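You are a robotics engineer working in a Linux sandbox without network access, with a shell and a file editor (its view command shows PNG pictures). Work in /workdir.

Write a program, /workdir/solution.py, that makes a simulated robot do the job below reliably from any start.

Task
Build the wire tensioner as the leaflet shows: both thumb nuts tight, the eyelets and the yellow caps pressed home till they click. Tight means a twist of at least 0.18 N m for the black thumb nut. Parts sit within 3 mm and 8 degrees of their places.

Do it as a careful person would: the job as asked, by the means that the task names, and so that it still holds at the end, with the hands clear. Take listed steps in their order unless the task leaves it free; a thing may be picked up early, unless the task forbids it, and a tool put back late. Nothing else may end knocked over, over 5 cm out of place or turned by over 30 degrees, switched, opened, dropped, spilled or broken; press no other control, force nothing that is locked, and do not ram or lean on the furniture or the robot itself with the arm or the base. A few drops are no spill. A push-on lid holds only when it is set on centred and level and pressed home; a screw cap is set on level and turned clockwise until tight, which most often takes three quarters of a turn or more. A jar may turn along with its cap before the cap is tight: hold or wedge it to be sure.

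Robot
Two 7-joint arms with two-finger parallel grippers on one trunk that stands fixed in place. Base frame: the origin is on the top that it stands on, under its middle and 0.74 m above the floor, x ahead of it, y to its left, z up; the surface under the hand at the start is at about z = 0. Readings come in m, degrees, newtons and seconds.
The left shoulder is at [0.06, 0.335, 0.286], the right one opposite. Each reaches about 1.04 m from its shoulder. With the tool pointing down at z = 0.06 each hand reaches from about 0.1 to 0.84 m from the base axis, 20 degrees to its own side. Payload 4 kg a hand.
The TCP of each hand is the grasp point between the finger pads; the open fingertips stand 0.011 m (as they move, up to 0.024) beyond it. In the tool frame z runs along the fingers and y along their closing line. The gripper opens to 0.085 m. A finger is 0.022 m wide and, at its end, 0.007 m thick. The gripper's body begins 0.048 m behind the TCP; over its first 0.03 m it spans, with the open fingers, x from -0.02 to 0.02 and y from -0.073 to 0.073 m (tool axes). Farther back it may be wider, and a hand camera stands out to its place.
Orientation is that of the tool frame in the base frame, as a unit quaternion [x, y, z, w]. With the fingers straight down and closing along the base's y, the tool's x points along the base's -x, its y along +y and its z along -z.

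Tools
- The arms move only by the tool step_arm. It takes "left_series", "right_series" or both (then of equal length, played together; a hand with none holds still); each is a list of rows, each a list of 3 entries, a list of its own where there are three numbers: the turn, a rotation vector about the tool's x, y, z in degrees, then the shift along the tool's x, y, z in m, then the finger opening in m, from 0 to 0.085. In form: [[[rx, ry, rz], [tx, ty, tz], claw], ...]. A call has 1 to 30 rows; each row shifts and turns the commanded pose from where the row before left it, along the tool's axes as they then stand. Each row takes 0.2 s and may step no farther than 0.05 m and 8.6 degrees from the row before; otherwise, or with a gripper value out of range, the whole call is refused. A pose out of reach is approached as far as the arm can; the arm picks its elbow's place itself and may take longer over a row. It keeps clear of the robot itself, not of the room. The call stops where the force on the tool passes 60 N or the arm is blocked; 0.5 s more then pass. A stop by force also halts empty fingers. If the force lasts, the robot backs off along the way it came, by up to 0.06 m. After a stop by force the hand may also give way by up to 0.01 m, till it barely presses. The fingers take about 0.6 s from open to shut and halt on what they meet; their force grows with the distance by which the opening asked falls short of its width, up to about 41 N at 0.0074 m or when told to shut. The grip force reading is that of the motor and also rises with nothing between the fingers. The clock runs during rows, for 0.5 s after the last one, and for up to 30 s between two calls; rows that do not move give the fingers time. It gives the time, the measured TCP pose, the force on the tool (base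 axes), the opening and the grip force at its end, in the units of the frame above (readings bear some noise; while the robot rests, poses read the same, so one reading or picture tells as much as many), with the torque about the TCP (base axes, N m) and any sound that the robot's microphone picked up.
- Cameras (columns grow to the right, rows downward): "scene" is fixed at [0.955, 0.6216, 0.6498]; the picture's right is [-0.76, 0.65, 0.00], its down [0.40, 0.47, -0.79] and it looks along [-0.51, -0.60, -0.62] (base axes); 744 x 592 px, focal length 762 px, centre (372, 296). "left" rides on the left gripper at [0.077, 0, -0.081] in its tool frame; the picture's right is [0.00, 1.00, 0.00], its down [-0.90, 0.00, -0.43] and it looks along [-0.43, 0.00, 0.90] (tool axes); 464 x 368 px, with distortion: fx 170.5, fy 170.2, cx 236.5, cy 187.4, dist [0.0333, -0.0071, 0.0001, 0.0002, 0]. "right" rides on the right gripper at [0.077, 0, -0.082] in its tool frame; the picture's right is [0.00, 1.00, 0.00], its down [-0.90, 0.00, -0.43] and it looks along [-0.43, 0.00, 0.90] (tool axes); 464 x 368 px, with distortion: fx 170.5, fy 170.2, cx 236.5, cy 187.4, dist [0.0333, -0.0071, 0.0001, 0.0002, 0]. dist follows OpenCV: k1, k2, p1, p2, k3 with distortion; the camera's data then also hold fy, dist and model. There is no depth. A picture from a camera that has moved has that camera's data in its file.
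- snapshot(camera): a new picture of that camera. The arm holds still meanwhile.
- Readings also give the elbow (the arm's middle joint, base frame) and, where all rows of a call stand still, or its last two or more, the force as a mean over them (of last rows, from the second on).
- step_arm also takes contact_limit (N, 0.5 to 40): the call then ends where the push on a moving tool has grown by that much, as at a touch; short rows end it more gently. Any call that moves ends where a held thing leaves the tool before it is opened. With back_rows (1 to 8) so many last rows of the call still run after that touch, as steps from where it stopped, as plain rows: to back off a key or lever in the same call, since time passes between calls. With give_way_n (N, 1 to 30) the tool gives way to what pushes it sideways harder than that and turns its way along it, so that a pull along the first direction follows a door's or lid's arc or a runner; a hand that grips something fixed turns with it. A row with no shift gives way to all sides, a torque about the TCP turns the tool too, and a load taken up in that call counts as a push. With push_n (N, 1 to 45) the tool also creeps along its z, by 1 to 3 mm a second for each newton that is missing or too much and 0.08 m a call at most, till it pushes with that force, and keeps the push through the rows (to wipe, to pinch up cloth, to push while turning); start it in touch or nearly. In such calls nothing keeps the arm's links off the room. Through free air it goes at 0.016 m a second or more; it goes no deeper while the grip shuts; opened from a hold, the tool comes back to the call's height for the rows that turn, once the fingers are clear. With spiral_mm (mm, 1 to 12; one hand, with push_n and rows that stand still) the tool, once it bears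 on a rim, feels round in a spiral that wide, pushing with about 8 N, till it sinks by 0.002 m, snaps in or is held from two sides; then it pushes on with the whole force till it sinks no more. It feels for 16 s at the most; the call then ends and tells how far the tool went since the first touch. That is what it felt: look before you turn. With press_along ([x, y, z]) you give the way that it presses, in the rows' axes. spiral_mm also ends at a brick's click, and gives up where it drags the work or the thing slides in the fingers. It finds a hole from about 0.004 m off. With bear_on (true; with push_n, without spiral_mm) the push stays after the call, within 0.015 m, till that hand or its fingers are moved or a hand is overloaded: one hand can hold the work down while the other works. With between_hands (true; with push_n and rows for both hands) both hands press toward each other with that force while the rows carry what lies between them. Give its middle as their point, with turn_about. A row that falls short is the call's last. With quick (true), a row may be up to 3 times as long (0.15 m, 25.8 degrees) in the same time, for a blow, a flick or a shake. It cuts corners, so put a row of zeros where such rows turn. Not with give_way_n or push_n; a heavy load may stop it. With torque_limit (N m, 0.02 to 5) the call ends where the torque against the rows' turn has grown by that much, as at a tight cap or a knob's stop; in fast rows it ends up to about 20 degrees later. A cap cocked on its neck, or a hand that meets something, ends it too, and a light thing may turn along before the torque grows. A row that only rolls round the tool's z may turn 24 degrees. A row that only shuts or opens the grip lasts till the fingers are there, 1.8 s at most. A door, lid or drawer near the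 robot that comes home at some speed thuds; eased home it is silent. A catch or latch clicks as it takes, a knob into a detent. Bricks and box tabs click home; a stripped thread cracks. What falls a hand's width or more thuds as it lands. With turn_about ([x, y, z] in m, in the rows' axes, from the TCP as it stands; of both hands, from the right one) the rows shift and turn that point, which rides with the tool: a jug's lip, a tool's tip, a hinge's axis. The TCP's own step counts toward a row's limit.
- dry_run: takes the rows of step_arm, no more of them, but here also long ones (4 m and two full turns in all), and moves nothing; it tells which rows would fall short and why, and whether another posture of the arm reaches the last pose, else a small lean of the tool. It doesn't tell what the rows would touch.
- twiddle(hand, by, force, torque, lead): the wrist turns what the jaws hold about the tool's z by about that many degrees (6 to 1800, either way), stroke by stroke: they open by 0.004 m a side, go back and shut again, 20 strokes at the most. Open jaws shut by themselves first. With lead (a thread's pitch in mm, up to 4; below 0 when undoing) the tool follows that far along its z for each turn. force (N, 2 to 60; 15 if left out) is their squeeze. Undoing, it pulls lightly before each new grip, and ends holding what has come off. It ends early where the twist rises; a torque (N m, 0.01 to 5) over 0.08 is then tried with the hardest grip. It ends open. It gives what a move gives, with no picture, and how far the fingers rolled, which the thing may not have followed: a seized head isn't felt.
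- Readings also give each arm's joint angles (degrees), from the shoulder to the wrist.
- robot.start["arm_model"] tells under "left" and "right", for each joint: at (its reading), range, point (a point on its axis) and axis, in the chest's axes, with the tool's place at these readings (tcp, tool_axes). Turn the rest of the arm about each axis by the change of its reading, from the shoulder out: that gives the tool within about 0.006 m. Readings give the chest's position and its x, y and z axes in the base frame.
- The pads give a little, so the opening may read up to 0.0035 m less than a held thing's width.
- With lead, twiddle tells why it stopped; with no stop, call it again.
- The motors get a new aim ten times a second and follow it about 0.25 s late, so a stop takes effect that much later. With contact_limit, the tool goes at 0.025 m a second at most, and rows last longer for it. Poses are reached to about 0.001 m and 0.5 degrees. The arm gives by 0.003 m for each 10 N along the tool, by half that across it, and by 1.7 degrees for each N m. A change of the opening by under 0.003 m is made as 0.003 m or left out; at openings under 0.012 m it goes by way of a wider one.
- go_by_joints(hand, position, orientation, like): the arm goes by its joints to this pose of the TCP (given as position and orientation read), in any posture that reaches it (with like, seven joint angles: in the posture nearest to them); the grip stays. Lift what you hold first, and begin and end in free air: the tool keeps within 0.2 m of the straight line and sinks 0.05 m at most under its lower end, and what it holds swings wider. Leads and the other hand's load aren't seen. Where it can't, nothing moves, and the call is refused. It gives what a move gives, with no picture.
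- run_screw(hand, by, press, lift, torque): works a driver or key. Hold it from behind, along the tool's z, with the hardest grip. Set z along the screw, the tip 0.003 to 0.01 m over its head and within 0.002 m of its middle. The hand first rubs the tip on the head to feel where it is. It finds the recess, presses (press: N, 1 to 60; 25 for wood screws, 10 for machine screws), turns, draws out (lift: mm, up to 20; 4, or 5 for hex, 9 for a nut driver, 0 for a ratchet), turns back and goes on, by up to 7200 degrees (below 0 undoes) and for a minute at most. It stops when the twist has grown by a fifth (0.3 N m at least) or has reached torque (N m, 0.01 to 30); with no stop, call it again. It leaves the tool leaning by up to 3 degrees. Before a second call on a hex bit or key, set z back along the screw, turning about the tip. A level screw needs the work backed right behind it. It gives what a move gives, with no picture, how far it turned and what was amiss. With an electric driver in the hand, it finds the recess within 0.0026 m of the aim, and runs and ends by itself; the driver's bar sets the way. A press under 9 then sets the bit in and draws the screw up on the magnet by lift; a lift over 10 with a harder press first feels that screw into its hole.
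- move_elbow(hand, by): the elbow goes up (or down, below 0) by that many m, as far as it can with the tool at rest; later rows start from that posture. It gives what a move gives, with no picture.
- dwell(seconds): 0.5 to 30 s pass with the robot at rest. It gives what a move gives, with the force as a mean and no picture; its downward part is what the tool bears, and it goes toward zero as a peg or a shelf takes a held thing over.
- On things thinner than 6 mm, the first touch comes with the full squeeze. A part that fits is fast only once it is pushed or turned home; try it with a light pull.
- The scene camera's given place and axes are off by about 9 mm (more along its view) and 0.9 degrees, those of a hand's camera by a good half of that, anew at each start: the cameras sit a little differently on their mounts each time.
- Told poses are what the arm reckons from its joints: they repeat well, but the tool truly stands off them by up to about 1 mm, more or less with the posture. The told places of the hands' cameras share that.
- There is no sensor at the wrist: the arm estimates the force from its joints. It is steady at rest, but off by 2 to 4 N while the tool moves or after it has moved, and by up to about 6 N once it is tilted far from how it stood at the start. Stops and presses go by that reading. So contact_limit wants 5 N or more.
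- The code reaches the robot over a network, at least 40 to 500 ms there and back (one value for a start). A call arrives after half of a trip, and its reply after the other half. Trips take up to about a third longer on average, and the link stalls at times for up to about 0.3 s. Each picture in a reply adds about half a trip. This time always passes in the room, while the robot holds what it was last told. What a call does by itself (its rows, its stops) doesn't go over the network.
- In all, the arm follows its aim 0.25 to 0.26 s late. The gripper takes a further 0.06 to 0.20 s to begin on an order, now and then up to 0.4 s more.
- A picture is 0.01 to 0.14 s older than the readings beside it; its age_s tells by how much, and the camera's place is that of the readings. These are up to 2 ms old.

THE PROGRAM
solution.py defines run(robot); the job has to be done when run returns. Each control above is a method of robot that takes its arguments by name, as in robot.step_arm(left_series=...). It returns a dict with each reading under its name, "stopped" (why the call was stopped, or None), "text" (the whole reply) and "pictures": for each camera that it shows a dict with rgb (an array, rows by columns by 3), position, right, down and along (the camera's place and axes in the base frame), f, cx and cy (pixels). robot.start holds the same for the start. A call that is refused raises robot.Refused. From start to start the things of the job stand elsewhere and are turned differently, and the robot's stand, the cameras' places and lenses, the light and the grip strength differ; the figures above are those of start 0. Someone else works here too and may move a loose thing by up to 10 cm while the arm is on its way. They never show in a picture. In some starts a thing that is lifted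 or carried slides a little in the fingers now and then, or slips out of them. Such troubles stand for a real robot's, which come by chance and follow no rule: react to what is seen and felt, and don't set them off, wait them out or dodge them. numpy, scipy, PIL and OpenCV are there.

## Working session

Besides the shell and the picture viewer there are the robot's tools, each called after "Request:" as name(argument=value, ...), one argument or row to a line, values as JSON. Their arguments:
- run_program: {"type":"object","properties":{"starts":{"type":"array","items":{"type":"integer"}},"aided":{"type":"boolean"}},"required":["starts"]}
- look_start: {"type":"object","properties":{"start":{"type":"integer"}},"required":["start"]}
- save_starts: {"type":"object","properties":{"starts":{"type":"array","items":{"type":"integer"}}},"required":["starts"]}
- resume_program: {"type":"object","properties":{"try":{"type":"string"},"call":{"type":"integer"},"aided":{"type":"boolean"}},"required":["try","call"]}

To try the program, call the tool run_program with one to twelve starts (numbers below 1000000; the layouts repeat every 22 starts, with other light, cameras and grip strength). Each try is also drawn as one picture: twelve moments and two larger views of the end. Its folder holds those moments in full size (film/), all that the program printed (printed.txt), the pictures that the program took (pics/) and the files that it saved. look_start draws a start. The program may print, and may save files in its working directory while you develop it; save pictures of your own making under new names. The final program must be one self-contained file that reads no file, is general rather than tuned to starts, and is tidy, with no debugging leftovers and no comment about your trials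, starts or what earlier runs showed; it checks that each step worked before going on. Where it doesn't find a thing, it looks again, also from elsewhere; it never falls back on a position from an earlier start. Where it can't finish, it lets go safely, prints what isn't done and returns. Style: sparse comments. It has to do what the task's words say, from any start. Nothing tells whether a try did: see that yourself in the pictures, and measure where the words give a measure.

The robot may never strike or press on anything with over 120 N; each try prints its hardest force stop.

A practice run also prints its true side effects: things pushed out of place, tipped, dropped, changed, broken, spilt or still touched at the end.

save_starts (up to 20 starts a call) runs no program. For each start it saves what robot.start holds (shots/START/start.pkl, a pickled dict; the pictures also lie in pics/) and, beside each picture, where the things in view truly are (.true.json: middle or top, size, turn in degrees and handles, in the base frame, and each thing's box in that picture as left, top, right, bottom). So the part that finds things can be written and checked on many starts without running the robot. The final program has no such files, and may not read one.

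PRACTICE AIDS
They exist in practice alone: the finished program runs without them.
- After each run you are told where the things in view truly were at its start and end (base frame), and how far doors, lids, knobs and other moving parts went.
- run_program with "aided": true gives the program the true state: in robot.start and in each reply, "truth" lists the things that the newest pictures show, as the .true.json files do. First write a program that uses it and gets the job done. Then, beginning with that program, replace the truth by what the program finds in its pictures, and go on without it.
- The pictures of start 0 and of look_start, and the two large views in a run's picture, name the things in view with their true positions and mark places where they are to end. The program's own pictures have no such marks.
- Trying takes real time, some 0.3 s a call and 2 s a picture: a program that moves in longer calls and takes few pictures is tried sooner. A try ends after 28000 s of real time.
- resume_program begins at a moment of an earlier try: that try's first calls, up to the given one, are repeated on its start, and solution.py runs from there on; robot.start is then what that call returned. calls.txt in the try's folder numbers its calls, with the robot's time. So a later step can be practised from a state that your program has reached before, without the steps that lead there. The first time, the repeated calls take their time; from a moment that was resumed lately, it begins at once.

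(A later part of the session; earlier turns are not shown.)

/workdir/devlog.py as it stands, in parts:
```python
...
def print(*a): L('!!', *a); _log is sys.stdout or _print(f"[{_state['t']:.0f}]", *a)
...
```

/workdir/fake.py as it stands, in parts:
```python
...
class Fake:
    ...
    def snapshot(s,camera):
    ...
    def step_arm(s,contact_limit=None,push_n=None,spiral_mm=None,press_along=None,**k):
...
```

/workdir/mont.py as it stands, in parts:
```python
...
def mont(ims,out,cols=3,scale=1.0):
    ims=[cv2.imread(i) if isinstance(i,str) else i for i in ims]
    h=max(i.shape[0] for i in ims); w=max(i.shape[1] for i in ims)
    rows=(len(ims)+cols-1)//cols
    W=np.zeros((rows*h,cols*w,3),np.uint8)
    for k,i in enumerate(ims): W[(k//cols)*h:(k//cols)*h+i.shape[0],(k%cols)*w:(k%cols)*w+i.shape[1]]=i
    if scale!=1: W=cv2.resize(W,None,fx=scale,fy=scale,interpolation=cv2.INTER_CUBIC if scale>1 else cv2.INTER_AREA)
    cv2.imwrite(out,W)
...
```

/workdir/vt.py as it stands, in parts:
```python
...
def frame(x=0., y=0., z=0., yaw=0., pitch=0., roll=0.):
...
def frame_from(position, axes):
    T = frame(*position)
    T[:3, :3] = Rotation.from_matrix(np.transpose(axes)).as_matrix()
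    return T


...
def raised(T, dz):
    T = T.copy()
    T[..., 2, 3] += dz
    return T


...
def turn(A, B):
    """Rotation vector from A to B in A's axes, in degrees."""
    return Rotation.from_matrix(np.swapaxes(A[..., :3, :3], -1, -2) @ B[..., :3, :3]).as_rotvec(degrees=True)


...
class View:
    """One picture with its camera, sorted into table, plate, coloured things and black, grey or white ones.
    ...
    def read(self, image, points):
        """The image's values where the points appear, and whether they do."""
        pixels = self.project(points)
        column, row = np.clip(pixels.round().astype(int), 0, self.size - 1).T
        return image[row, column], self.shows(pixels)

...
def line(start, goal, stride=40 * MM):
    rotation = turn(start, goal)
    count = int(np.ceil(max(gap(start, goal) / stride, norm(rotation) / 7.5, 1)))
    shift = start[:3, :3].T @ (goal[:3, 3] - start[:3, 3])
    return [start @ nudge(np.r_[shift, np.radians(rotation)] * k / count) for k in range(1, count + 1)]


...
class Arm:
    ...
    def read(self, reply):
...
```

```bash
cd /workdir; sed -i "s/extra = \[x\[:150\] for x in r\['text'\].split('\\\\n') if x and/extra = [x[:150] for x in r['text'].split('\\\\n') if x and not (control == 'move_elbow' and 'reach' in x) and/" devlog.py; grep -n "extra = " devlog.py; sed -n 120,290p runs/014_start2/log.txt | grep -v move_elbow | cut -c1-200
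```

```text
24:    extra = [x[:150] for x in r['text'].split('\n') if x and not (control == 'move_elbow' and 'reach' in x) and not x.startswith(('left_', 'right_', 'time', 'chest', 'left joints', 'right joints'))]
[154 270s]     step_arm {} (657.3,-5.8,43.0 y178.9) F [-4.0, -5.8, 25.5] op 0.022 q  []
[155 270s]     step_arm {} (657.2,-5.7,42.7 y178.8) F [-4.7, -6.0, 27.7] op 0.022 q  []
[156 271s]     step_arm {} (657.1,-5.7,42.5 y178.7) F [-4.9, -6.3, 28.8] op 0.022 q  []
[157 272s]     step_arm {} (655.9,-5.7,37.6 y178.7) F [-4.5, -6.5, 26.2] op 0.022 q  []
[158 273s]     step_arm {} (655.9,-5.6,37.6 y178.5) F [-5.4, -7.6, 31.2] op 0.022 q  []
[159 274s]     step_arm {} (655.9,-5.6,37.6 y178.4) F [-7.4, -5.5, 31.2] op 0.022 q  []
[160 274s]     step_arm {} (656.0,-5.7,37.6 y178.8) F [2.8, -0.3, 8.6] op 0.022 q  []
[160 274s]     let go, part at (681.3,-6.2,21.5 y-0.2)
[163 277s]     plate (549.1,-54.5,0.1 y-0.8) lever 
[163 277s]     height 3.4
[165 285s]   flew right (671,-13,150 h29 t15) [39, 50, 27, 63, 154, -57, -163]
[166 285s]     plate (548.6,-54.4,-0.2 y-0.8) lever 
[166 285s]     height None
[168 289s]     step_arm {'contact_limit': 6} (678.2,-8.3,74.1 y29.1) F [-0.5, 1.3, -0.6] op 0.0 q  ['stopped in row 9 (right hand): TOUCH']
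[173 293s]     step_arm {} (681.1,-8.2,73.6 y29.1) F [-1.4, 0.1, 9.2] op 0.0 q  []
[174 294s]     step_arm {} (681.5,-8.2,73.1 y29.1) F [-0.6, 0.5, 10.1] op 0.0 q  []
[175 294s]     step_arm {} (682.0,-8.1,72.9 y29.1) F [-0.6, -1.0, 14.3] op 0.0 q  []
[176 295s]     step_arm {} (682.1,-8.2,72.8 y29.1) F [-1.0, -1.9, 15.6] op 0.0 q  []
[177 296s]     step_arm {} (682.6,-8.4,68.8 y29.1) F [0.1, -0.1, 15.1] op 0.0 q  ['heard: snap']
[179 298s] STEP lower steel disc real 455
[179 298s]   pick right disc (363.9,-29.8,0.0 y0.0) (364,-30,24 h30 t0) direct e1.2 s0.91 w0.42
[181 306s]   flew right (364,-31,104 h30 t0) [31, 33, -19, 107, 16, 43, -29]
[184 310s]     step_arm {'contact_limit': 6} (363.3,-28.1,24.0 y30.1) F [-0.9, 0.0, 0.9] op 0.0488 q  []
[186 311s]     load shift 0.34 s0.69
[187 313s]   took (363.0,-28.2,0.0 y0.0) s0.97 op 34.8 in hand [-0.3  0.   0.4]
[188 315s]   flew right (473,-88,149 h29 t-0) [18, 34, -19, 93, 13, 56, -12]
[189 315s]     plate (549.5,-55.9,-0.1 y-0.8) lever 
[189 315s]     load shift 0.51 s0.25
[189 315s] !! the disc has slid in the fingers
[189 315s] STEP lower steel disc real 477
[190 318s]   flew right (402,99,104 h45 t0) [40, 46, -21, 80, 17, 57, -19]
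[193 322s]     step_arm {'contact_limit': 6} (400.3,99.6,24.9 y44.9) F [-1.0, 1.8, 1.4] op 0.0348 q  []
[193 322s]     let go, part at (400.2,99.4,0.1 y44.9)
[196 325s]   aside (400,100,105 h45 t-0)
[196 325s]   pick right disc (400.1,99.9,0.0 y0.0) (400,100,24 h45 t0) direct e1.0 s0.94 w0.46
[197 326s]   flew right (400,100,104 h45 t-0) [40, 45, -20, 81, 17, 57, -19]
[200 331s]     step_arm {'contact_limit': 6} (399.7,99.8,24.8 y45.4) F [0.8, 2.1, -0.1] op 0.0492 q  []
[202 333s]     load shift -0.29 s0.75
[203 334s]   took (400.3,99.8,0.0 y0.0) s0.97 op 34.8 in hand [0.1 0.  0.4]
[204 336s]   flew right (473,-90,148 h29 t-0) [18, 34, -18, 93, 12, 55, -12]
[205 336s]     plate (549.8,-56.4,0.0 y-0.8) lever 
[205 336s]     load shift -0.35 s0.22
[205 336s] !! the disc has slid in the fingers
[205 336s] STEP lower steel disc real 508
[206 338s]   flew right (400,100,105 h45 t0) [40, 45, -21, 81, 18, 57, -20]
[209 342s]     step_arm {'contact_limit': 6} (400.5,100.3,24.7 y45.0) F [-2.1, 0.1, 1.4] op 0.0348 q  []
[209 342s]     let go, part at (400.5,100.3,-0.1 y45.0)
[212 344s]   aside (399,100,104 h45 t0)
[212 344s]   pick right disc (400.0,100.8,0.0 y0.0) (400,101,24 h45 t0) direct e1.0 s0.81 w0.44
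[213 345s]   flew right (400,101,105 h45 t0) [40, 45, -21, 80, 17, 57, -19]
[216 348s]     step_arm {'contact_limit': 6} (400.1,100.2,23.9 y45.0) F [-1.5, 1.7, 0.8] op 0.0492 q  []
[218 350s]     load shift 0.61 s0.72
[219 351s]   took (399.8,100.5,0.0 y0.0) s0.81 op 34.8 in hand [ 0.2  0.  -0.7]
[220 353s]   flew right (474,-90,148 h29 t-0) [17, 34, -19, 93, 13, 55, -12]
[221 353s]     plate (549.6,-56.2,-0.1 y-0.8) lever 
[221 353s]     load shift 1.13 s0.38
[224 359s]     step_arm {'contact_limit': 6} (473.7,-90.7,37.4 y28.8) F [1.1, 0.9, 3.8] op 0.0348 q  []
[224 359s]     let go, part at (473.9,-90.6,13.7 y28.8)
[227 362s]     plate (549.5,-56.2,-0.0 y-0.8) lever 
[227 362s]     height -1.0
[227 362s] STEP lower pad real 546
[227 362s]   pick right pad (477.3,-180.1,0.0 y0.0) (477,-180,25 h15 t0) direct e0.9 s0.97 w0.91
[228 363s]   flew right (478,-179,105 h15 t0) [10, 33, -14, 103, 11, 44, -14]
[231 367s]     step_arm {'contact_limit': 6} (479.3,-179.4,24.9 y15.1) F [-0.2, 2.2, -0.2] op 0.0492 q  []
[233 368s]     load shift 0.53 s0.22
[234 370s]   took (478.2,-179.8,0.0 y0.0) s0.94 op 26.4 in hand [-1.6  0.   0.5]
[235 371s]   flew right (476,-88,150 h29 t0) [18, 34, -19, 93, 13, 55, -12]
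[236 371s]     plate (549.5,-55.6,0.1 y-0.7) lever 
[236 371s]     load shift 0.16 s0.25
[239 374s]     step_arm {'contact_limit': 6} (475.6,-89.2,82.5 y29.7) F [-0.7, 1.9, 0.4] op 0.0264 q  ['stopped in row 5 (right hand): TOUCH']
[240 383s]     step_arm {'push_n': 8} (474.9,-91.5,82.8 y29.9) F [-0.7, -0.8, 0.2] op 0.0264 q  ['the right tool went since the first touch: [-0.0009, -0.0022, 0.0004]', 'stopped in row 5 (right hand)
[241 384s]     step_arm {'contact_limit': 6} (475.0,-91.4,82.6 y29.9) F [-0.2, 0.3, -0.9] op 0.0264 q  ['stopped in row 3 (right hand): TOUCH']
[242 391s]     step_arm {'push_n': 8} (476.4,-98.0,82.8 y29.9) F [0.1, -6.8, 1.4] op 0.026 q  ['the right tool went since the first touch: [0.0014, -0.0065, 0.0002]', 'stopped in row 5 (right hand): i
[243 392s]     step_arm {'contact_limit': 6} (476.7,-97.5,83.1 y29.9) F [-0.2, 1.3, -0.9] op 0.0264 q  ['stopped in row 3 (right hand): TOUCH']
[243 392s] !! the lower pad does not go on
[243 392s] STEP lower pad real 603
[245 395s]   flew right (402,102,105 h45 t0) [41, 45, -20, 80, 16, 57, -19]
[248 398s]     step_arm {'contact_limit': 6} (401.0,101.0,25.6 y45.0) F [-0.5, 1.7, -0.2] op 0.0264 q  []
[248 398s]     let go, part at (399.8,99.9,-0.1 y45.0)
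[251 401s]   aside (401,101,106 h45 t0)
[251 401s]   pick right pad (399.7,99.8,0.0 y0.0) (400,100,25 h45 t0) direct e0.8 s0.97 w1.00
[252 402s]   flew right (399,100,104 h45 t0) [41, 45, -19, 81, 16, 57, -19]
[255 405s]     step_arm {'contact_limit': 6} (399.6,99.3,25.3 y45.0) F [-0.6, 0.0, 0.6] op 0.0492 q  []
[257 407s]     load shift 0.28 s0.19
[258 408s]   took (400.2,100.2,0.0 y0.0) s0.91 op 26.0 in hand [0.7 0.  1.1]
[259 410s]   flew right (473,-90,151 h29 t0) [19, 33, -17, 93, 11, 55, -10]
[260 410s]     plate (549.6,-61.6,0.1 y1.3) lever 
[260 410s]     load shift -0.05 s0.22
[263 413s]     step_arm {'contact_limit': 6} (474.9,-98.7,83.4 y31.2) F [-1.2, 0.5, 1.1] op 0.026 q  ['stopped in row 4 (right hand): TOUCH']
[264 422s]     step_arm {'push_n': 8} (473.3,-99.5,83.3 y31.4) F [0.4, 2.4, 0.2] op 0.026 q  ['the right tool went since the first touch: [-0.0013, -0.001, 0.0001]', 'stopped in row 5 (right hand): it
[265 423s]     step_arm {'contact_limit': 6} (473.6,-99.3,83.1 y31.4) F [0.4, 1.9, -0.8] op 0.026 q  ['stopped in row 3 (right hand): TOUCH']
[266 440s]     step_arm {'push_n': 8} (473.0,-99.4,83.2 y31.5) F [4.4, -0.4, 9.9] op 0.0256 q  ['the right tool went since the first touch: [-0.0006, -0.0001, 0.0001]']
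[267 441s]     step_arm {'contact_limit': 6} (472.9,-99.4,83.2 y31.5) F [-0.4, 1.9, 1.1] op 0.026 q  ['stopped in row 3 (right hand): TOUCH']
[267 441s] !! the lower pad does not go on
[267 441s] STEP lower pad real 698
[269 444s]   flew right (424,74,106 h45 t0) [38, 44, -18, 82, 15, 56, -14]
[272 448s]     step_arm {'contact_limit': 6} (424.8,74.4,26.2 y44.8) F [-0.3, 2.3, 3.4] op 0.026 q  []
[272 448s]     let go, part at (425.3,75.0,-0.1 y44.8)
[275 451s]   aside (424,74,106 h45 t0)
[275 451s]   pick right pad (425.1,74.7,0.0 y0.0) (425,75,25 h45 t0) direct e0.8 s0.94 w1.00
[276 453s]   flew right (425,75,106 h45 t-0) [38, 45, -17, 81, 15, 57, -14]
[279 457s]     step_arm {'contact_limit': 6} (426.6,75.4,25.0 y45.0) F [0.0, 1.0, 0.0] op 0.0488 q  []
[281 458s]     load shift -0.36 s0.28
[282 460s]   took (426.1,75.2,0.0 y0.0) s0.91 op 26.0 in hand [-0.4  0.   1.6]
[283 462s]   flew right (476,-98,150 h31 t-0) [19, 33, -16, 94, 10, 55, -7]
[284 462s]     plate (549.7,-61.2,0.2 y1.4) lever 
[284 462s]     load shift 0.27 s0.31
[287 466s]     step_arm {'contact_limit': 6} (476.3,-97.7,83.9 y31.6) F [-2.0, 0.9, 0.1] op 0.026 q  ['stopped in row 5 (right hand): TOUCH']
[288 476s]     step_arm {'push_n': 8} (475.8,-97.2,83.8 y30.6) F [-0.7, 1.2, -0.7] op 0.026 q  ['the right tool went since the first touch: [-0.0003, 0.0004, -0.0002]', 'stopped in row 5 (right hand):
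[289 477s]     step_arm {'contact_limit': 6} (475.8,-97.3,83.7 y30.6) F [-0.8, 0.9, -0.5] op 0.026 q  ['stopped in row 3 (right hand): TOUCH']
[290 494s]     step_arm {'push_n': 8} (475.3,-97.6,83.9 y29.6) F [4.7, 4.1, 5.2] op 0.0256 q  ['the right tool went since the first touch: [-0.0006, -0.0005, 0.0001]']
[291 495s]     step_arm {'contact_limit': 6} (475.2,-97.7,83.9 y30.4) F [-1.4, 1.7, -1.9] op 0.026 q  ['stopped in row 3 (right hand): TOUCH']
[291 495s] !! the lower pad does not go on
[291 495s] STEP lower pad real 809
[293 498s]   flew right (426,74,107 h45 t0) [38, 44, -17, 81, 14, 56, -14]
[296 502s]     step_arm {'contact_limit': 6} (425.0,75.6,27.8 y45.1) F [-1.1, 1.8, 0.9] op 0.026 q  ['stopped in row 9 (right hand): TOUCH']
[296 502s]     let go, part at (424.7,75.2,1.0 y45.1)
[299 506s]   aside (426,75,106 h45 t-0)
[299 506s]   pick right pad (423.4,74.2,0.0 y0.0) (423,74,25 h45 t0) direct e0.8 s0.94 w0.99
[300 507s]   flew right (424,75,105 h45 t-0) [39, 44, -16, 82, 14, 56, -13]
[303 510s]     step_arm {'contact_limit': 6} (425.4,74.1,25.3 y45.0) F [-0.8, 1.6, -0.7] op 0.0492 q  []
[305 512s]     load shift 0.30 s0.25
[306 513s]   took (424.3,74.7,0.0 y0.0) s0.91 op 25.2 in hand [-0.4  0.   0.9]
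[307 515s]   flew right (476,-98,150 h31 t-0) [20, 33, -14, 93, 9, 55, -6]
[308 515s]     plate (549.2,-61.4,-0.0 y1.4) lever 
[308 515s]     load shift 0.73 s0.22
[311 519s]     step_arm {'contact_limit': 6} (475.0,-98.3,83.2 y31.7) F [-1.4, 0.3, 0.2] op 0.0252 q  ['stopped in row 5 (right hand): TOUCH']
[312 527s]     step_arm {'push_n': 8} (473.2,-99.5,83.6 y31.1) F [-0.2, 0.5, -0.7] op 0.0252 q  ['the right tool went since the first touch: [-0.0019, -0.0011, 0.0005]', 'stopped in row 5 (right hand)
[313 528s]     step_arm {'contact_limit': 6} (473.8,-99.1,83.1 y31.1) F [0.0, 0.5, -0.7] op 0.0252 q  ['stopped in row 3 (right hand): TOUCH']
[314 545s]     step_arm {'push_n': 8} (473.6,-98.8,83.0 y29.6) F [5.0, -3.4, 8.5] op 0.0252 q  ['the right tool went since the first touch: [-0.0004, 0.0002, 0.0]']
[315 546s]     step_arm {'contact_limit': 6} (473.7,-98.8,83.0 y30.4) F [-1.1, 1.8, 0.6] op 0.0252 q  ['stopped in row 2 (right hand): TOUCH']
[315 546s] !! the lower pad does not go on
[315 546s] STEP lower pad real 920
[317 548s]   flew right (426,76,106 h45 t-0) [40, 44, -15, 81, 12, 56, -13]
[320 552s]     step_arm {'contact_limit': 6} (425.7,74.6,26.1 y45.2) F [-1.4, 0.6, -0.8] op 0.0252 q  []
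[320 552s]     let go, part at (425.4,74.3,0.0 y45.2)
[323 555s]   aside (425,76,105 h45 t0)
[323 555s]   pick right pad (425.2,73.9,0.0 y0.0) (425,74,25 h45 t0) direct e0.8 s0.91 w0.96
[324 556s]   flew right (425,74,105 h45 t0) [40, 44, -15, 82, 12, 56, -12]
[327 560s]     step_arm {'contact_limit': 6} (426.4,74.1,24.4 y44.7) F [-0.8, 0.7, 0.1] op 0.0488 q  []
[329 561s]     load shift -0.35 s0.12
[330 562s]   took (426.3,74.5,0.0 y0.0) s0.91 op 25.6 in hand [ 0.   0.  -0.3]
[331 565s]   flew right (475,-98,149 h31 t-0) [21, 33, -12, 94, 8, 55, -5]
[332 565s]     plate (549.1,-61.3,-0.0 y1.4) lever 
[332 565s]     load shift 0.59 s0.16
[335 569s]     step_arm {'contact_limit': 6} (474.5,-98.6,81.9 y31.3) F [-0.4, 0.4, 1.0] op 0.0256 q  ['stopped in row 4 (right hand): TOUCH']
[336 578s]     step_arm {'push_n': 8} (476.3,-97.4,82.1 y31.1) F [-1.1, 0.3, -0.1] op 0.0256 q  ['the right tool went since the first touch: [0.0015, 0.0012, 0.0002]', 'stopped in row 5 (right hand): 
[337 579s]     step_arm {'contact_limit': 6} (476.1,-97.6,81.9 y31.1) F [-1.6, 1.4, 0.2] op 0.0256 q  ['stopped in row 3 (right hand): TOUCH']
[338 587s]     step_arm {'push_n': 8} (474.4,-98.7,82.0 y31.3) F [-1.5, 1.2, -0.6] op 0.0256 q  ['the right tool went since the first touch: [-0.0015, -0.0012, 0.0001]', 'stopped in row 5 (right hand)
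[339 588s]     step_arm {'contact_limit': 6} (474.5,-98.6,81.9 y31.3) F [-1.4, 1.0, -0.3] op 0.0256 q  ['stopped in row 3 (right hand): TOUCH']
[339 588s] !! the lower pad does not go on
[339 588s] STEP lower pad real 1005
[341 591s]   flew right (425,74,105 h45 t-0) [40, 44, -13, 82, 11, 56, -11]
[344 595s]     step_arm {'contact_limit': 6} (425.3,74.7,23.9 y44.9) F [-0.3, 1.6, 1.2] op 0.0252 q  []
[344 595s]     let go, part at (425.3,74.7,-1.0 y44.9)
[347 598s]   aside (424,76,105 h45 t0)
[347 598s]   pick right pad (424.9,75.1,0.0 y0.0) (425,75,25 h45 t0) direct e0.8 s0.81 w0.96
[348 600s]   flew right (425,74,105 h45 t0) [40, 44, -13, 82, 11, 56, -11]
[351 603s]     step_arm {'contact_limit': 6} (425.8,76.2,25.1 y45.2) F [-1.1, 0.9, -0.6] op 0.0496 q  []
[353 605s]     load shift 0.35 s0.19
[354 606s]   took (425.5,76.0,0.0 y0.0) s0.94 op 25.2 in hand [-1.   0.   0.9]
[355 608s]   flew right (475,-98,149 h32 t-0) [22, 32, -10, 94, 7, 55, -4]
[356 608s]     plate (549.6,-61.3,0.1 y1.4) lever 
[356 608s]     load shift 0.16 s0.25
[359 612s]     step_arm {'contact_limit': 6} (476.2,-97.7,83.0 y31.6) F [-0.7, 0.6, 0.3] op 0.0252 q  ['stopped in row 4 (right hand): TOUCH']
[360 620s]     step_arm {'push_n': 8} (476.0,-102.4,84.5 y32.0) F [-0.6, -5.1, 3.3] op 0.0252 q  ['the right tool went since the first touch: [-0.0003, -0.0048, 0.0011]', 'stopped in row 5 (right hand
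[361 621s]     step_arm {'contact_limit': 6} (476.0,-102.3,84.6 y32.0) F [-0.2, 0.0, 0.8] op 0.0252 q  ['stopped in row 3 (right hand): TOUCH']
[362 628s]     step_arm {'push_n': 8} (475.7,-106.2,83.6 y32.1) F [-1.1, 0.1, 1.2] op 0.0252 q  ['the right tool went since the first touch: [-0.0007, -0.003, 0.0003]', 'stopped in row 5 (right hand):
[363 630s]     step_arm {'contact_limit': 6} (475.9,-106.2,83.5 y32.1) F [0.0, -0.7, 2.1] op 0.0252 q  ['stopped in row 3 (right hand): TOUCH']
```

```bash
cd /workdir; cat mont.py ld.py; cat > vw.py <<'E'
import pickle,cv2,numpy as np,vt
from mont import mont
def load(run):
    out=[]
    with open(f'runs/{run}/views.pkl','rb') as f:
        while True:
            try: out.append(pickle.load(f))
            except EOFError: break
    return out
def rgb(d): return cv2.imdecode(d['picture']['rgb'],1)
def view(d,mount=None): return vt.View(dict(d['picture'],rgb=rgb(d)),d['mount'] if mount is None else mount)
def byn(run): return {d['n']:d for d in load(run)}
def lab(im,t):
    im=im.copy(); cv2.putText(im,str(t),(3,14),0,.5,(255,0,255),1); return im
E
python - <<'E'
import vw
V=vw.byn('014_start2')
print([(n,d['where'][-2]) for n,d in V.items()][:60]); print(V[233]['truth'])
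ims=[vw.lab(vw.rgb(V[n]),n) for n in (229,233,236,186,189,70) if n in V]
vw.mont(ims,'v/a.png',3,1.3)
E
```

```text
import sys,cv2,numpy as np
def mont(ims,out,cols=3,scale=1.0):
    ims=[cv2.imread(i) if isinstance(i,str) else i for i in ims]
    h=max(i.shape[0] for i in ims); w=max(i.shape[1] for i in ims)
    rows=(len(ims)+cols-1)//cols
    W=np.zeros((rows*h,cols*w,3),np.uint8)
    for k,i in enumerate(ims): W[(k//cols)*h:(k//cols)*h+i.shape[0],(k%cols)*w:(k%cols)*w+i.shape[1]]=i
    if scale!=1: W=cv2.resize(W,None,fx=scale,fy=scale,interpolation=cv2.INTER_CUBIC if scale>1 else cv2.INTER_AREA)
    cv2.imwrite(out,W)
if __name__=='__main__':
    mont(sys.argv[4:],sys.argv[1],int(sys.argv[2]),float(sys.argv[3]))
import pickle,cv2,numpy as np
from mont import mont
def shots(run,tag=None): return [s for s in pickle.load(open(f'runs/{run}/shots.pkl','rb')) if tag is None or s[0]==tag]
def bgr(s): return np.ascontiguousarray(s[2]['rgb'][...,::-1])
[(6, 'views_of_plate'), (8, 'views_of_plate'), (10, 'views_of_plate'), (13, 'views_of_plate'), (18, 'views_of_plate'), (20, 'views_of_plate'), (22, 'views_of_plate'), (25, 'views_of_plate'), (27, 'look'), (31, 'take'), (35, 'look'), (40, 'look'), (43, 'look'), (47, 'take'), (52, 'look'), (57, 'look'), (61, 'look'), (65, 'take'), (70, 'look'), (82, 'look'), (85, 'look'), (89, 'take'), (94, 'look'), (96, 'look'), (98, 'look'), (102, 'take'), (106, 'look'), (111, 'look'), (113, 'look'), (117, 'take'), (121, 'look'), (125, 'look'), (130, 'look'), (135, 'look'), (139, 'take'), (143, 'look'), (163, 'look'), (166, 'look'), (182, 'look'), (186, 'take'), (189, 'look'), (191, 'look'), (196, 'look'), (198, 'look'), (202, 'take'), (205, 'look'), (207, 'look'), (212, 'look'), (214, 'look'), (218, 'take'), (221, 'look'), (227, 'look'), (229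, 'look'), (233, 'take'), (236, 'look'), (246, 'look'), (251, 'look'), (253, 'look'), (257, 'take'), (260, 'look')]
[{'name': 'tensioner plate', 'centre': [0.549, -0.056, 0.029], 'size': [0.3, 0.15, 0.058], 'yaw': 0.0, 'tilt': 0, 'foot_top_z': [0.0, 0.059]}, {'name': 'steel pressure disc', 'centre': [0.474, -0.091, 0.018], 'size': [0.036, 0.036, 0.008], 'yaw': 165.0, 'tilt': 0, 'foot_top_z': [0.014, 0.022]}, {'name': 'white wiper pad', 'centre': [0.333, -0.107, 0.005], 'size': [0.036, 0.036, 0.01], 'yaw': -15.0, 'tilt': 0, 'foot_top_z': [0.0, 0.01]}, {'name': 'white wiper pad', 'centre': [0.478, -0.179, 0.005], 'size': [0.036, 0.036, 0.01], 'yaw': -99.0, 'tilt': 0, 'foot_top_z': [0.0, 0.01]}, {'name': 'steel pressure disc', 'centre': [0.475, -0.291, 0.004], 'size': [0.036, 0.036, 0.008], 'yaw': -44.0, 'tilt': 0, 'foot_top_z': [0.0, 0.008]}, {'name': 'tension wheel', 'centre': [0.49, 0.145, 0.008], 'size': [0.056, 0.056, 0.016], 'yaw': -153.0, 'tilt': 0, 'foot_top_z': [0.0, 0.016]}, {'name': 'orange dancer arm', 'centre': [0.735, 0.139, 0.016], 'size': [0.103, 0.02, 0.032], 'yaw': 96.0, 'tilt': 0, 'foot_top_z': [0.0, 0.032]}, {'name': 'pink guide pulley', 'centre': [0.632, 0.173, 0.006], 'size': [0.032, 0.032, 0.012], 'yaw': -111.0, 'tilt': 0, 'foot_top_z': [0.0, 0.012]}, {'name': 'pink guide pulley', 'centre': [0.831, 0.04, 0.006], 'size': [0.032, 0.032, 0.012], 'yaw': -118.0, 'tilt': 0, 'foot_top_z': [0.0, 0.012]}, {'name': 'black thumb nut', 'centre': [0.314, 0.029, 0.008], 'size': [0.026, 0.026, 0.016], 'yaw': 7.0, 'tilt': 0, 'foot_top_z': [0.0, 0.016]}, {'name': 'black thumb nut', 'centre': [0.259, 0.019, 0.008], 'size': [0.026, 0.026, 0.016], 'yaw': 64.0, 'tilt': 0, 'foot_top_z': [0.0, 0.016]}, {'name': 'yellow retaining cap', 'centre': [0.601, -0.199, 0.007], 'size':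 [0.016, 0.016, 0.014], 'yaw': 5.0, 'tilt': 0, 'foot_top_z': [0.0, 0.014]}, {'name': 'yellow retaining cap', 'centre': [0.534, 0.074, 0.007], 'size': [0.016, 0.016, 0.014], 'yaw': 60.0, 'tilt': 0, 'foot_top_z': [0.0, 0.014]}, {'name': 'yellow retaining cap', 'centre': [0.756, -0.213, 0.007], 'size': [0.016, 0.016, 0.014], 'yaw': 156.0, 'tilt': 0, 'foot_top_z': [0.0, 0.014]}, {'name': 'red wire eyelet', 'centre': [0.417, -0.09, 0.024], 'size': [0.013, 0.022, 0.04], 'yaw': -180.0, 'tilt': 0, 'foot_top_z': [0.004, 0.044]}, {'name': 'red wire eyelet', 'centre': [0.681, -0.006, 0.023], 'size': [0.013, 0.022, 0.04], 'yaw': 180.0, 'tilt': 2, 'foot_top_z': [0.003, 0.044]}]
```

View /workdir/v/a.png

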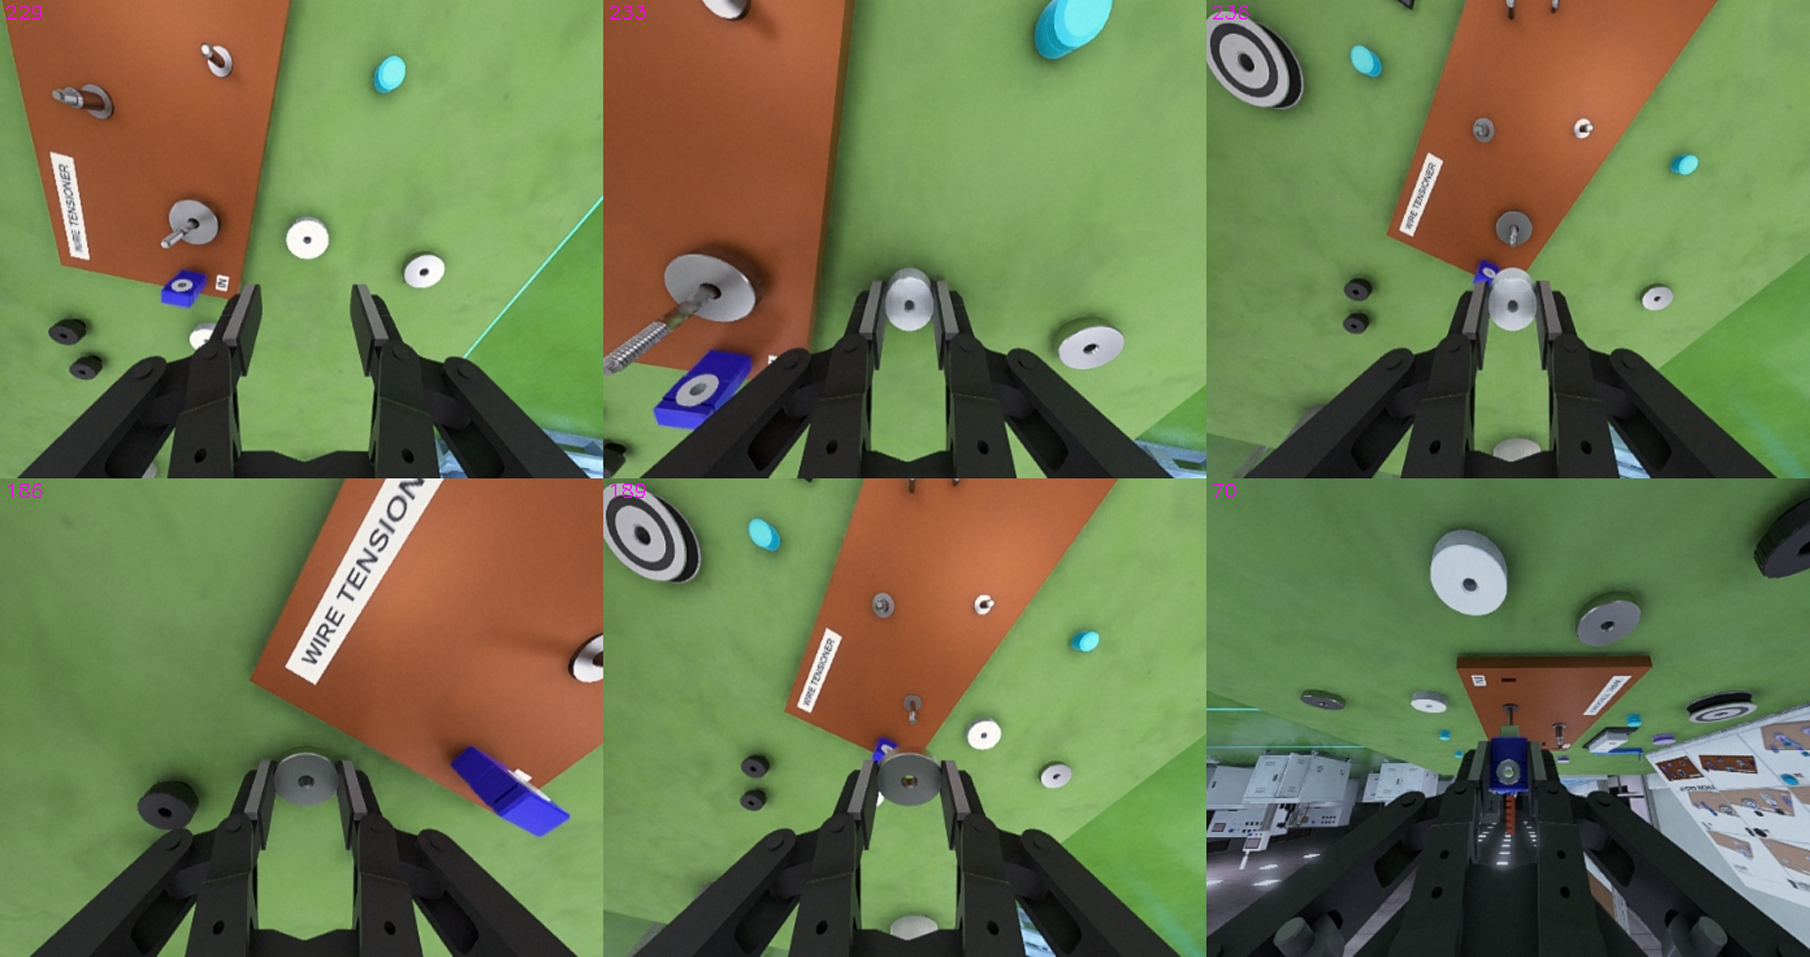

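```bash
cd /workdir; sed -i 's/def rgb(d): return cv2.imdecode(d\[.picture.\]\[.rgb.\],1)/def rgb(d): return cv2.imdecode(d["picture"]["rgb"],1)\ndef bgr(d): return np.ascontiguousarray(rgb(d)[...,::-1])/' vw.py; awk '$2>=360 && $2<=376' runs/014_start2/calls.txt | cut -c1-100; ls runs/014_start2/ ; ls runs/014_start2/pics | wc -l; du -sh runs; grep -rn -i "pad" runs/00[5-9]*/printed.txt runs/01[0-2]*/printed.txt | cut -c1-250 | head -20
```

```text
263 360.1 s step_arm
264 361.6 s step_arm
265 361.6 s snapshot
266 362.0 s dry_run
267 363.4 s step_arm
268 363.4 s snapshot
269 364.6 s step_arm
270 366.9 s step_arm
271 368.4 s step_arm
272 368.5 s snapshot
273 369.7 s step_arm
274 369.8 s dry_run
275 370.9 s step_arm
276 371.0 s snapshot
277 372.1 s step_arm
278 372.9 s step_arm
279 374.4 s step_arm
calls.txt
film
film.png
log.txt
pics
printed.txt
solution.py
views.pkl
272
475M	runs
```

```bash
cd /workdir; df -h . | tail -1; cat > exp1.py <<'E'

import pickle
def run(robot):
    S={'r':robot.start}
    def pose(): r=S['r']; return frame_from(r['right_position'],Rotation.from_quat(r['right_orientation']).as_matrix().T)
    def play(poses,claw,**o):
        rows=[[turn(a,b).tolist(),(inv(a)@b)[:3,3].tolist(),claw] for a,b in zip([pose(),*poses],poses)]
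        S['r']=r=robot.step_arm(right_series=rows,**o); return r
    def tr(tag):
        r=S['r']; s=robot.snapshot(camera='right'); t=[t for t in s['truth'] if 'pad' in t['name'] and norm(np.array(t['centre'][:2])-pose()[:2,3])<.05]
        pl=[t['centre'] for t in s['truth'] if 'disc' in t['name'] and t['centre'][2]>.01]
        print(tag,np.round(pose()[:3,3]*1e3,1),'op',r['right_opening'],'g',r['right_grasp_force'],'F',r['right_ft_force'],(r['stopped'] or '')[:60],[(x['centre'],x['size'],x['tilt']) for x in t],pl,list(r['pictures']))
    P0=pose(); tr('start')
    for claw in (.033,.032,.031,.030,.029,.028,.026):
        play([pose()],claw); play([pose()]*3,claw); tr(f'shut {claw}')
        play(line(pose(),raised(P0,.004)),claw); play([pose()]*5,claw); tr('  lifted')
        play(line(pose(),P0),claw); play([pose()],.049)
E
cat vt.py exp1.py > solution.py
```

```text
/dev/vda        252G  2.0G   80G   3% /
```

Request:
resume_program(
  try="014_start2",
  call=270,
  aided=true,
)

```text
start 2: the program ran to its end; ended at 417 s after 57 calls; force stops 0; side effects: none; picture: runs/015_start2/film.png
truly, at the start (base frame, m): tensioner plate middle [0.55, -0.055, 0.029], turned 0.0 degrees; steel pressure disc middle [0.362, -0.029, 0.004], turned 167.0 degrees; white wiper pad middle [0.333, -0.107, 0.005], turned -15.0 degrees; white wiper pad middle [0.478, -0.179, 0.005], turned -100.0 degrees; steel pressure disc middle [0.475, -0.291, 0.004], turned -44.0 degrees; tension wheel middle [0.49, 0.145, 0.008], turned -153.0 degrees; orange dancer arm middle [0.735, 0.139, 0.016], turned 96.0 degrees; pink guide pulley middle [0.632, 0.173, 0.006], turned -111.0 degrees; pink guide pulley middle [0.831, 0.04, 0.006], turned -118.0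 degrees; black thumb nut middle [0.314, 0.029, 0.008], turned 7.0 degrees; black thumb nut middle [0.259, 0.019, 0.008], turned 64.0 degrees; yellow retaining cap middle [0.601, -0.199, 0.007], turned 5.0 degrees; yellow retaining cap middle [0.534, 0.074, 0.007], turned 60.0 degrees; yellow retaining cap middle [0.756, -0.213, 0.007], turned 156.0 degrees; red wire eyelet middle [0.69, -0.19, 0.007], turned -171.0 degrees; red wire eyelet middle [0.786, -0.07, 0.007], turned -25.0 degrees
truly, at the end (base frame, m): tensioner plate middle [0.549, -0.056, 0.029], turned 0.0 degrees; steel pressure disc middle [0.474, -0.091, 0.018], turned 165.0 degrees; white wiper pad middle [0.333, -0.107, 0.005], turned -15.0 degrees; white wiper pad middle [0.479, -0.178, 0.005], turned -96.0 degrees; steel pressure disc middle [0.475, -0.291, 0.004], turned -44.0 degrees; tension wheel middle [0.49, 0.145, 0.008], turned -153.0 degrees; orange dancer arm middle [0.735, 0.139, 0.016], turned 96.0 degrees; pink guide pulley middle [0.632, 0.173, 0.006], turned -111.0 degrees; pink guide pulley middle [0.831, 0.04, 0.006], turned -118.0 degrees; black thumb nut middle [0.314, 0.029, 0.008], turned 7.0 degrees; black thumb nut middle [0.259, 0.019, 0.008], turned 64.0 degrees; yellow retaining cap middle [0.601, -0.199, 0.007], turned 5.0 degrees; yellow retaining cap middle [0.534, 0.074, 0.007], turned 60.0 degrees; yellow retaining cap middle [0.756, -0.213, 0.007], turned 156.0 degrees; red wire eyelet middle [0.417, -0.09, 0.024], turned -180.0 degrees; red wire eyelet middle [0.681, -0.006, 0.023], turned 180.0 degrees
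start [ 479.1 -179.2   24.9] op 0.0492 g 0.0 F [-0.2, 2.2, -0.2]  [([0.478, -0.179, 0.005], [0.036, 0.036, 0.01], 0)] [[0.474, -0.091, 0.018]] []
shut 0.033 [ 479.2 -179.2   25.2] op 0.0335 g 2.3 F [-0.3, 2.3, -0.1]  [([0.478, -0.179, 0.005], [0.036, 0.036, 0.01], 0)] [[0.474, -0.091, 0.018]] []
  lifted [ 478.8 -179.4   28.8] op 0.0335 g 1.5 F [0.7, 0.9, -0.7]  [([0.477, -0.18, 0.009], [0.036, 0.036, 0.01], 0)] [[0.474, -0.091, 0.018]] []
shut 0.032 [ 478.9 -179.2   23.4] op 0.034 g 3.7 F [-1.8, 1.8, -0.2] stopped in row 3 (right hand): the held thing left the tool; [([0.478, -0.179, 0.005], [0.036, 0.036, 0.01], 0)] [[0.474, -0.091, 0.018]] []
  lifted [ 479.1 -179.2   29. ] op 0.0324 g 2.9 F [-0.7, 1.8, -2.0]  [([0.479, -0.179, 0.01], [0.036, 0.036, 0.01], 0)] [[0.474, -0.091, 0.018]] []
shut 0.031 [ 479.2 -179.7   25.1] op 0.0332 g 5.4 F [-0.4, 0.6, -1.2] stopped in row 2 (right hand): the held thing left the tool; [([0.48, -0.179, 0.005], [0.036, 0.036, 0.01], 0)] [[0.474, -0.091, 0.018]] []
  lifted [ 479.2 -179.3   29. ] op 0.0324 g 3.1 F [-0.1, 0.8, -1.3]  [([0.479, -0.179, 0.009], [0.036, 0.036, 0.01], 0)] [[0.474, -0.091, 0.018]] []
shut 0.03 [ 479.5 -179.2   25.3] op 0.0312 g 4.3 F [-0.4, 1.6, 1.1]  [([0.48, -0.179, 0.005], [0.036, 0.036, 0.01], 0)] [[0.474, -0.091, 0.018]] []
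  lifted [ 478.9 -179.    28.4] op 0.0312 g 4.1 F [0.8, 0.7, -1.2]  [([0.479, -0.179, 0.008], [0.036, 0.036, 0.01], 0)] [[0.474, -0.091, 0.018]] []
shut 0.029 [ 479.2 -179.1   25.4] op 0.0308 g 4.6 F [0.9, 0.4, 0.3]  [([0.479, -0.179, 0.005], [0.036, 0.036, 0.01], 0)] [[0.474, -0.091, 0.018]] []
  lifted [ 478.8 -179.1   28.4] op 0.0308 g 5.5 F [1.1, 1.8, -0.3]  [([0.479, -0.179, 0.008], [0.036, 0.036, 0.01], 1)] [[0.474, -0.091, 0.018]] []
shut 0.028 [ 479.3 -178.8   25.7] op 0.0304 g 6.9 F [-1.2, 1.4, 2.8]  [([0.48, -0.179, 0.005], [0.036, 0.036, 0.01], 0)] [[0.474, -0.091, 0.018]] []
  lifted [ 478.8 -179.8   27.7] op 0.0304 g 6.5 F [1.7, 0.7, -1.7]  [([0.479, -0.18, 0.007], [0.036, 0.036, 0.01], 0)] [[0.474, -0.091, 0.018]] []
shut 0.026 [ 479.3 -179.3   25.4] op 0.0288 g 9.7 F [0.5, 1.6, -0.8]  [([0.48, -0.179, 0.005], [0.036, 0.036, 0.01], 0)] [[0.474, -0.091, 0.018]] []
  lifted [ 479.4 -179.4   28.4] op 0.0288 g 9.6 F [-1.4, 1.5, -1.6]  [([0.48, -0.179, 0.008], [0.036, 0.036, 0.01], 1)] [[0.474, -0.091, 0.018]] []
```

```bash
cd /workdir; python - <<'E'
s=open('exp1.py').read()
s=s[:s.index("    P0=pose()")]+'''    P0=pose(); tr('start'); P0[:2,3]=(.4782,-.1793)
    play(line(pose(),P0),.049); tr('centred')
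    claw=.030
    play([pose()],claw); tr('shut')
    up=raised(P0,.08); over=up.copy(); over[:2,3]=(.4739,-.0907); over[2,3]=.095
    play(line(pose(),up)+line(up,over),claw); tr('over')
    for claw,offs in ((.030,[(0,0),(.001,0),(0,.001),(-.001,0),(0,-.001),(.002,0)]),(.028,[(0,0),(0,.001)]),(.025,[(0,0),(0,.001)]),(0,[(0,0),(0,.001)])):
        play([pose()],claw)
        for dx,dy in offs:
            o=over.copy(); o[:3,3]+=(dx,dy,-.006); play(line(pose(),o),claw)
            play(line(pose(),raised(o,-.02),.003),claw,contact_limit=6); tr(f'down {claw} {dx} {dy}')
            play(line(pose(),raised(pose(),over[2,3]-pose()[2,3]),.01),claw)
            if S['r']['stopped']: tr('   up')
'''
open('exp1.py','w').write(s)
E
cat vt.py exp1.py > solution.py
```

```text
(no output)
```

Request:
resume_program(
  try="014_start2",
  call=270,
  aided=true,
)

```text
start 2: the program ran to its end; ended at 422 s after 59 calls; force stops 0; side effects: wt felt is still touched; picture: runs/016_start2/film.png
truly, at the start (base frame, m): tensioner plate middle [0.55, -0.055, 0.029], turned 0.0 degrees; steel pressure disc middle [0.362, -0.029, 0.004], turned 167.0 degrees; white wiper pad middle [0.333, -0.107, 0.005], turned -15.0 degrees; white wiper pad middle [0.478, -0.179, 0.005], turned -100.0 degrees; steel pressure disc middle [0.475, -0.291, 0.004], turned -44.0 degrees; tension wheel middle [0.49, 0.145, 0.008], turned -153.0 degrees; orange dancer arm middle [0.735, 0.139, 0.016], turned 96.0 degrees; pink guide pulley middle [0.632, 0.173, 0.006], turned -111.0 degrees; pink guide pulley middle [0.831, 0.04, 0.006], turned -118.0 degrees; black thumb nut middle [0.314, 0.029, 0.008], turned 7.0 degrees; black thumb nut middle [0.259, 0.019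, 0.008], turned 64.0 degrees; yellow retaining cap middle [0.601, -0.199, 0.007], turned 5.0 degrees; yellow retaining cap middle [0.534, 0.074, 0.007], turned 60.0 degrees; yellow retaining cap middle [0.756, -0.213, 0.007], turned 156.0 degrees; red wire eyelet middle [0.69, -0.19, 0.007], turned -171.0 degrees; red wire eyelet middle [0.786, -0.07, 0.007], turned -25.0 degrees
truly, at the end (base frame, m): tensioner plate middle [0.545, -0.058, 0.029], turned 0.0 degrees; steel pressure disc middle [0.47, -0.092, 0.018], turned 165.0 degrees; white wiper pad middle [0.333, -0.107, 0.005], turned -15.0 degrees; white wiper pad middle [0.476, -0.089, 0.08], turned -86.0 degrees; steel pressure disc middle [0.475, -0.291, 0.004], turned -44.0 degrees; tension wheel middle [0.49, 0.145, 0.008], turned -153.0 degrees; orange dancer arm middle [0.735, 0.139, 0.016], turned 96.0 degrees; pink guide pulley middle [0.632, 0.173, 0.006], turned -111.0 degrees; pink guide pulley middle [0.831, 0.04, 0.006], turned -118.0 degrees; black thumb nut middle [0.314, 0.029, 0.008], turned 7.0 degrees; black thumb nut middle [0.259, 0.019, 0.008], turned 64.0 degrees; yellow retaining cap middle [0.601, -0.199, 0.007], turned 5.0 degrees; yellow retaining cap middle [0.534, 0.074, 0.007], turned 60.0 degrees; yellow retaining cap middle [0.756, -0.213, 0.007], turned 156.0 degrees; red wire eyelet middle [0.413, -0.093, 0.024], turned -179.0 degrees; red wire eyelet middle [0.677, -0.008, 0.023], turned 180.0 degrees
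1, 0.018]] []
down 0.03 0 0 [474.4 -90.   81.5] op 0.0312 g 3.9 F [-0.3, 2.3, -1.2] stopped in row 5 (right hand): the force on the tool changed [([0.475, -0.09, 0.061], [0.036, 0.036, 0.01], 7)] [[0.474, -0.091, 0.018]] []
down 0.03 0.001 0 [475.  -90.   80.9] op 0.0312 g 4.4 F [-0.8, 0.4, 0.5] stopped in row 5 (right hand): the force on the tool changed [([0.475, -0.09, 0.061], [0.036, 0.036, 0.01], 13)] [[0.474, -0.091, 0.018]] []
down 0.03 0 0.001 [474.6 -90.   71.9] op 0.0312 g 3.9 F [-0.7, 0.3, -0.3] stopped in row 7 (right hand): the force on the tool changed [([0.474, -0.09, 0.053], [0.036, 0.036, 0.01], 6)] [[0.474, -0.091, 0.018]] []
down 0.03 -0.001 0 [471.8 -90.8  82.2] op 0.0312 g 4.1 F [-0.9, 0.3, -0.3] stopped in row 4 (right hand): the force on the tool changed [([0.471, -0.091, 0.064], [0.036, 0.036, 0.01], 3)] [[0.474, -0.09, 0.018]] []
down 0.03 0 -0.001 [473.5 -90.5  69.8] op 0.0308 g 3.0 F [1.5, 3.4, 0.9]  [([0.473, -0.09, 0.053], [0.036, 0.036, 0.01], 2)] [[0.474, -0.09, 0.018]] []
down 0.03 0.002 0 [477.2 -90.2  78.8] op 0.0312 g 3.6 F [-0.9, 1.6, -1.7] stopped in row 6 (right hand): the force on the tool changed [([0.479, -0.089, 0.063], [0.036, 0.036, 0.01], 37)] [[0.474, -0.091, 0.018]] []
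down 0.028 0 0 [474.2 -90.6  74.8] op 0.03 g 7.4 F [0.3, 1.5, -0.6] stopped in row 7 (right hand): the force on the tool changed [([0.476, -0.09, 0.06], [0.036, 0.036, 0.01], 37)] [[0.474, -0.091, 0.018]] []
down 0.028 0 0.001 [474.3 -90.6  74.8] op 0.0296 g 5.8 F [-1.4, 1.6, 0.1] stopped in row 7 (right hand): the force on the tool changed [([0.476, -0.09, 0.06], [0.036, 0.036, 0.01], 38)] [[0.474, -0.091, 0.018]] []
down 0.025 0 0 [474.4 -90.4  75.4] op 0.0284 g 11.3 F [-0.4, 1.6, 1.3] stopped in row 7 (right hand): the force on the tool changed [([0.476, -0.09, 0.06], [0.036, 0.036, 0.01], 37)] [[0.474, -0.091, 0.018]] []
down 0.025 0 0.001 [473.9 -90.2  76.2] op 0.0281 g 10.6 F [0.9, 1.2, 0.5] stopped in row 6 (right hand): the force on the tool changed [([0.475, -0.09, 0.061], [0.036, 0.036, 0.01], 38)] [[0.47, -0.092, 0.018]] []
down 0 0 0 [474.  -91.4  75.6] op 0.0256 g 24.3 F [-0.9, 0.9, 0.5] stopped in row 7 (right hand): the force on the tool changed [([0.475, -0.091, 0.06], [0.036, 0.036, 0.01], 38)] [[0.47, -0.092, 0.018]] []
down 0 0 0.001 [474.3 -89.7  76.1] op 0.0256 g 24.3 F [0.5, 1.8, 1.5] stopped in row 7 (right hand): the force on the tool changed [([0.476, -0.089, 0.061], [0.036, 0.036, 0.01], 38)] [[0.47, -0.092, 0.018]] []
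```

```bash
cd /workdir; python - <<'E'
s=open('exp1.py').read()
s=s[:s.index("    P0=pose()")]+'''    P0=raised(pose(),.10); claw=.049
    def err(G): return np.round((pose()[:3,3]-G[:3,3])*1e3,1).tolist()
    def raw(rows,**o): S['r']=robot.step_arm(right_series=rows,**o)
    play(line(pose(),P0),claw); E=[err(P0)]
    for i in range(6): play([P0],claw); E.append(err(P0))
    print('correct in place',E)
    E=[]
    for i in range(3): raw([[[0,0,0],[0,0,0],claw]]); E.append(err(P0))
    print('zero rows',E)
    G=P0; E=[]
    for i in range(8): G=raised(G,-.002); play([G],claw); E.append(err(G))
    print('2mm down corrected',E)
    E=[]
    for i in range(8): G=raised(G,-.002); raw([[[0,0,0],[0,0,.002],claw]]); E.append(err(G))
    print('2mm down raw',E)
    E=[]
    for i in range(8): G=raised(G,-.002); play([G],claw,contact_limit=6); E.append(err(G))
    print('2mm down corrected cl',E)
    E=[]
    for i in range(8): G=raised(G,-.0005); raw([[[0,0,0],[0,0,.0005],claw]]); E.append(err(G))
    print('.5mm down raw',E)
    E=[]
    for i in range(8): d=.01*(-1)**i; G=raised(G,d); raw([[[0,0,0],[0,0,-d/3],claw]]*3); E.append(err(G))
    print('10mm updown raw',E)
    E=[]
    for i in range(8): d=.01*(-1)**i; G=raised(G,d); raw([[[0,0,0],[0,0,-d/3],claw]]*3,contact_limit=6); E.append(err(G))
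    print('10mm updown raw cl',E)
    E=[]
    for i in range(6): G=G@frame(.0003); raw([[[0,0,0],[.0003,0,0],claw]]); E.append(err(G))
    print('.3mm side raw',E)
'''
open('exp2.py','w').write(s)
E
cat vt.py exp2.py > solution.py
```

```text
(no output)
```

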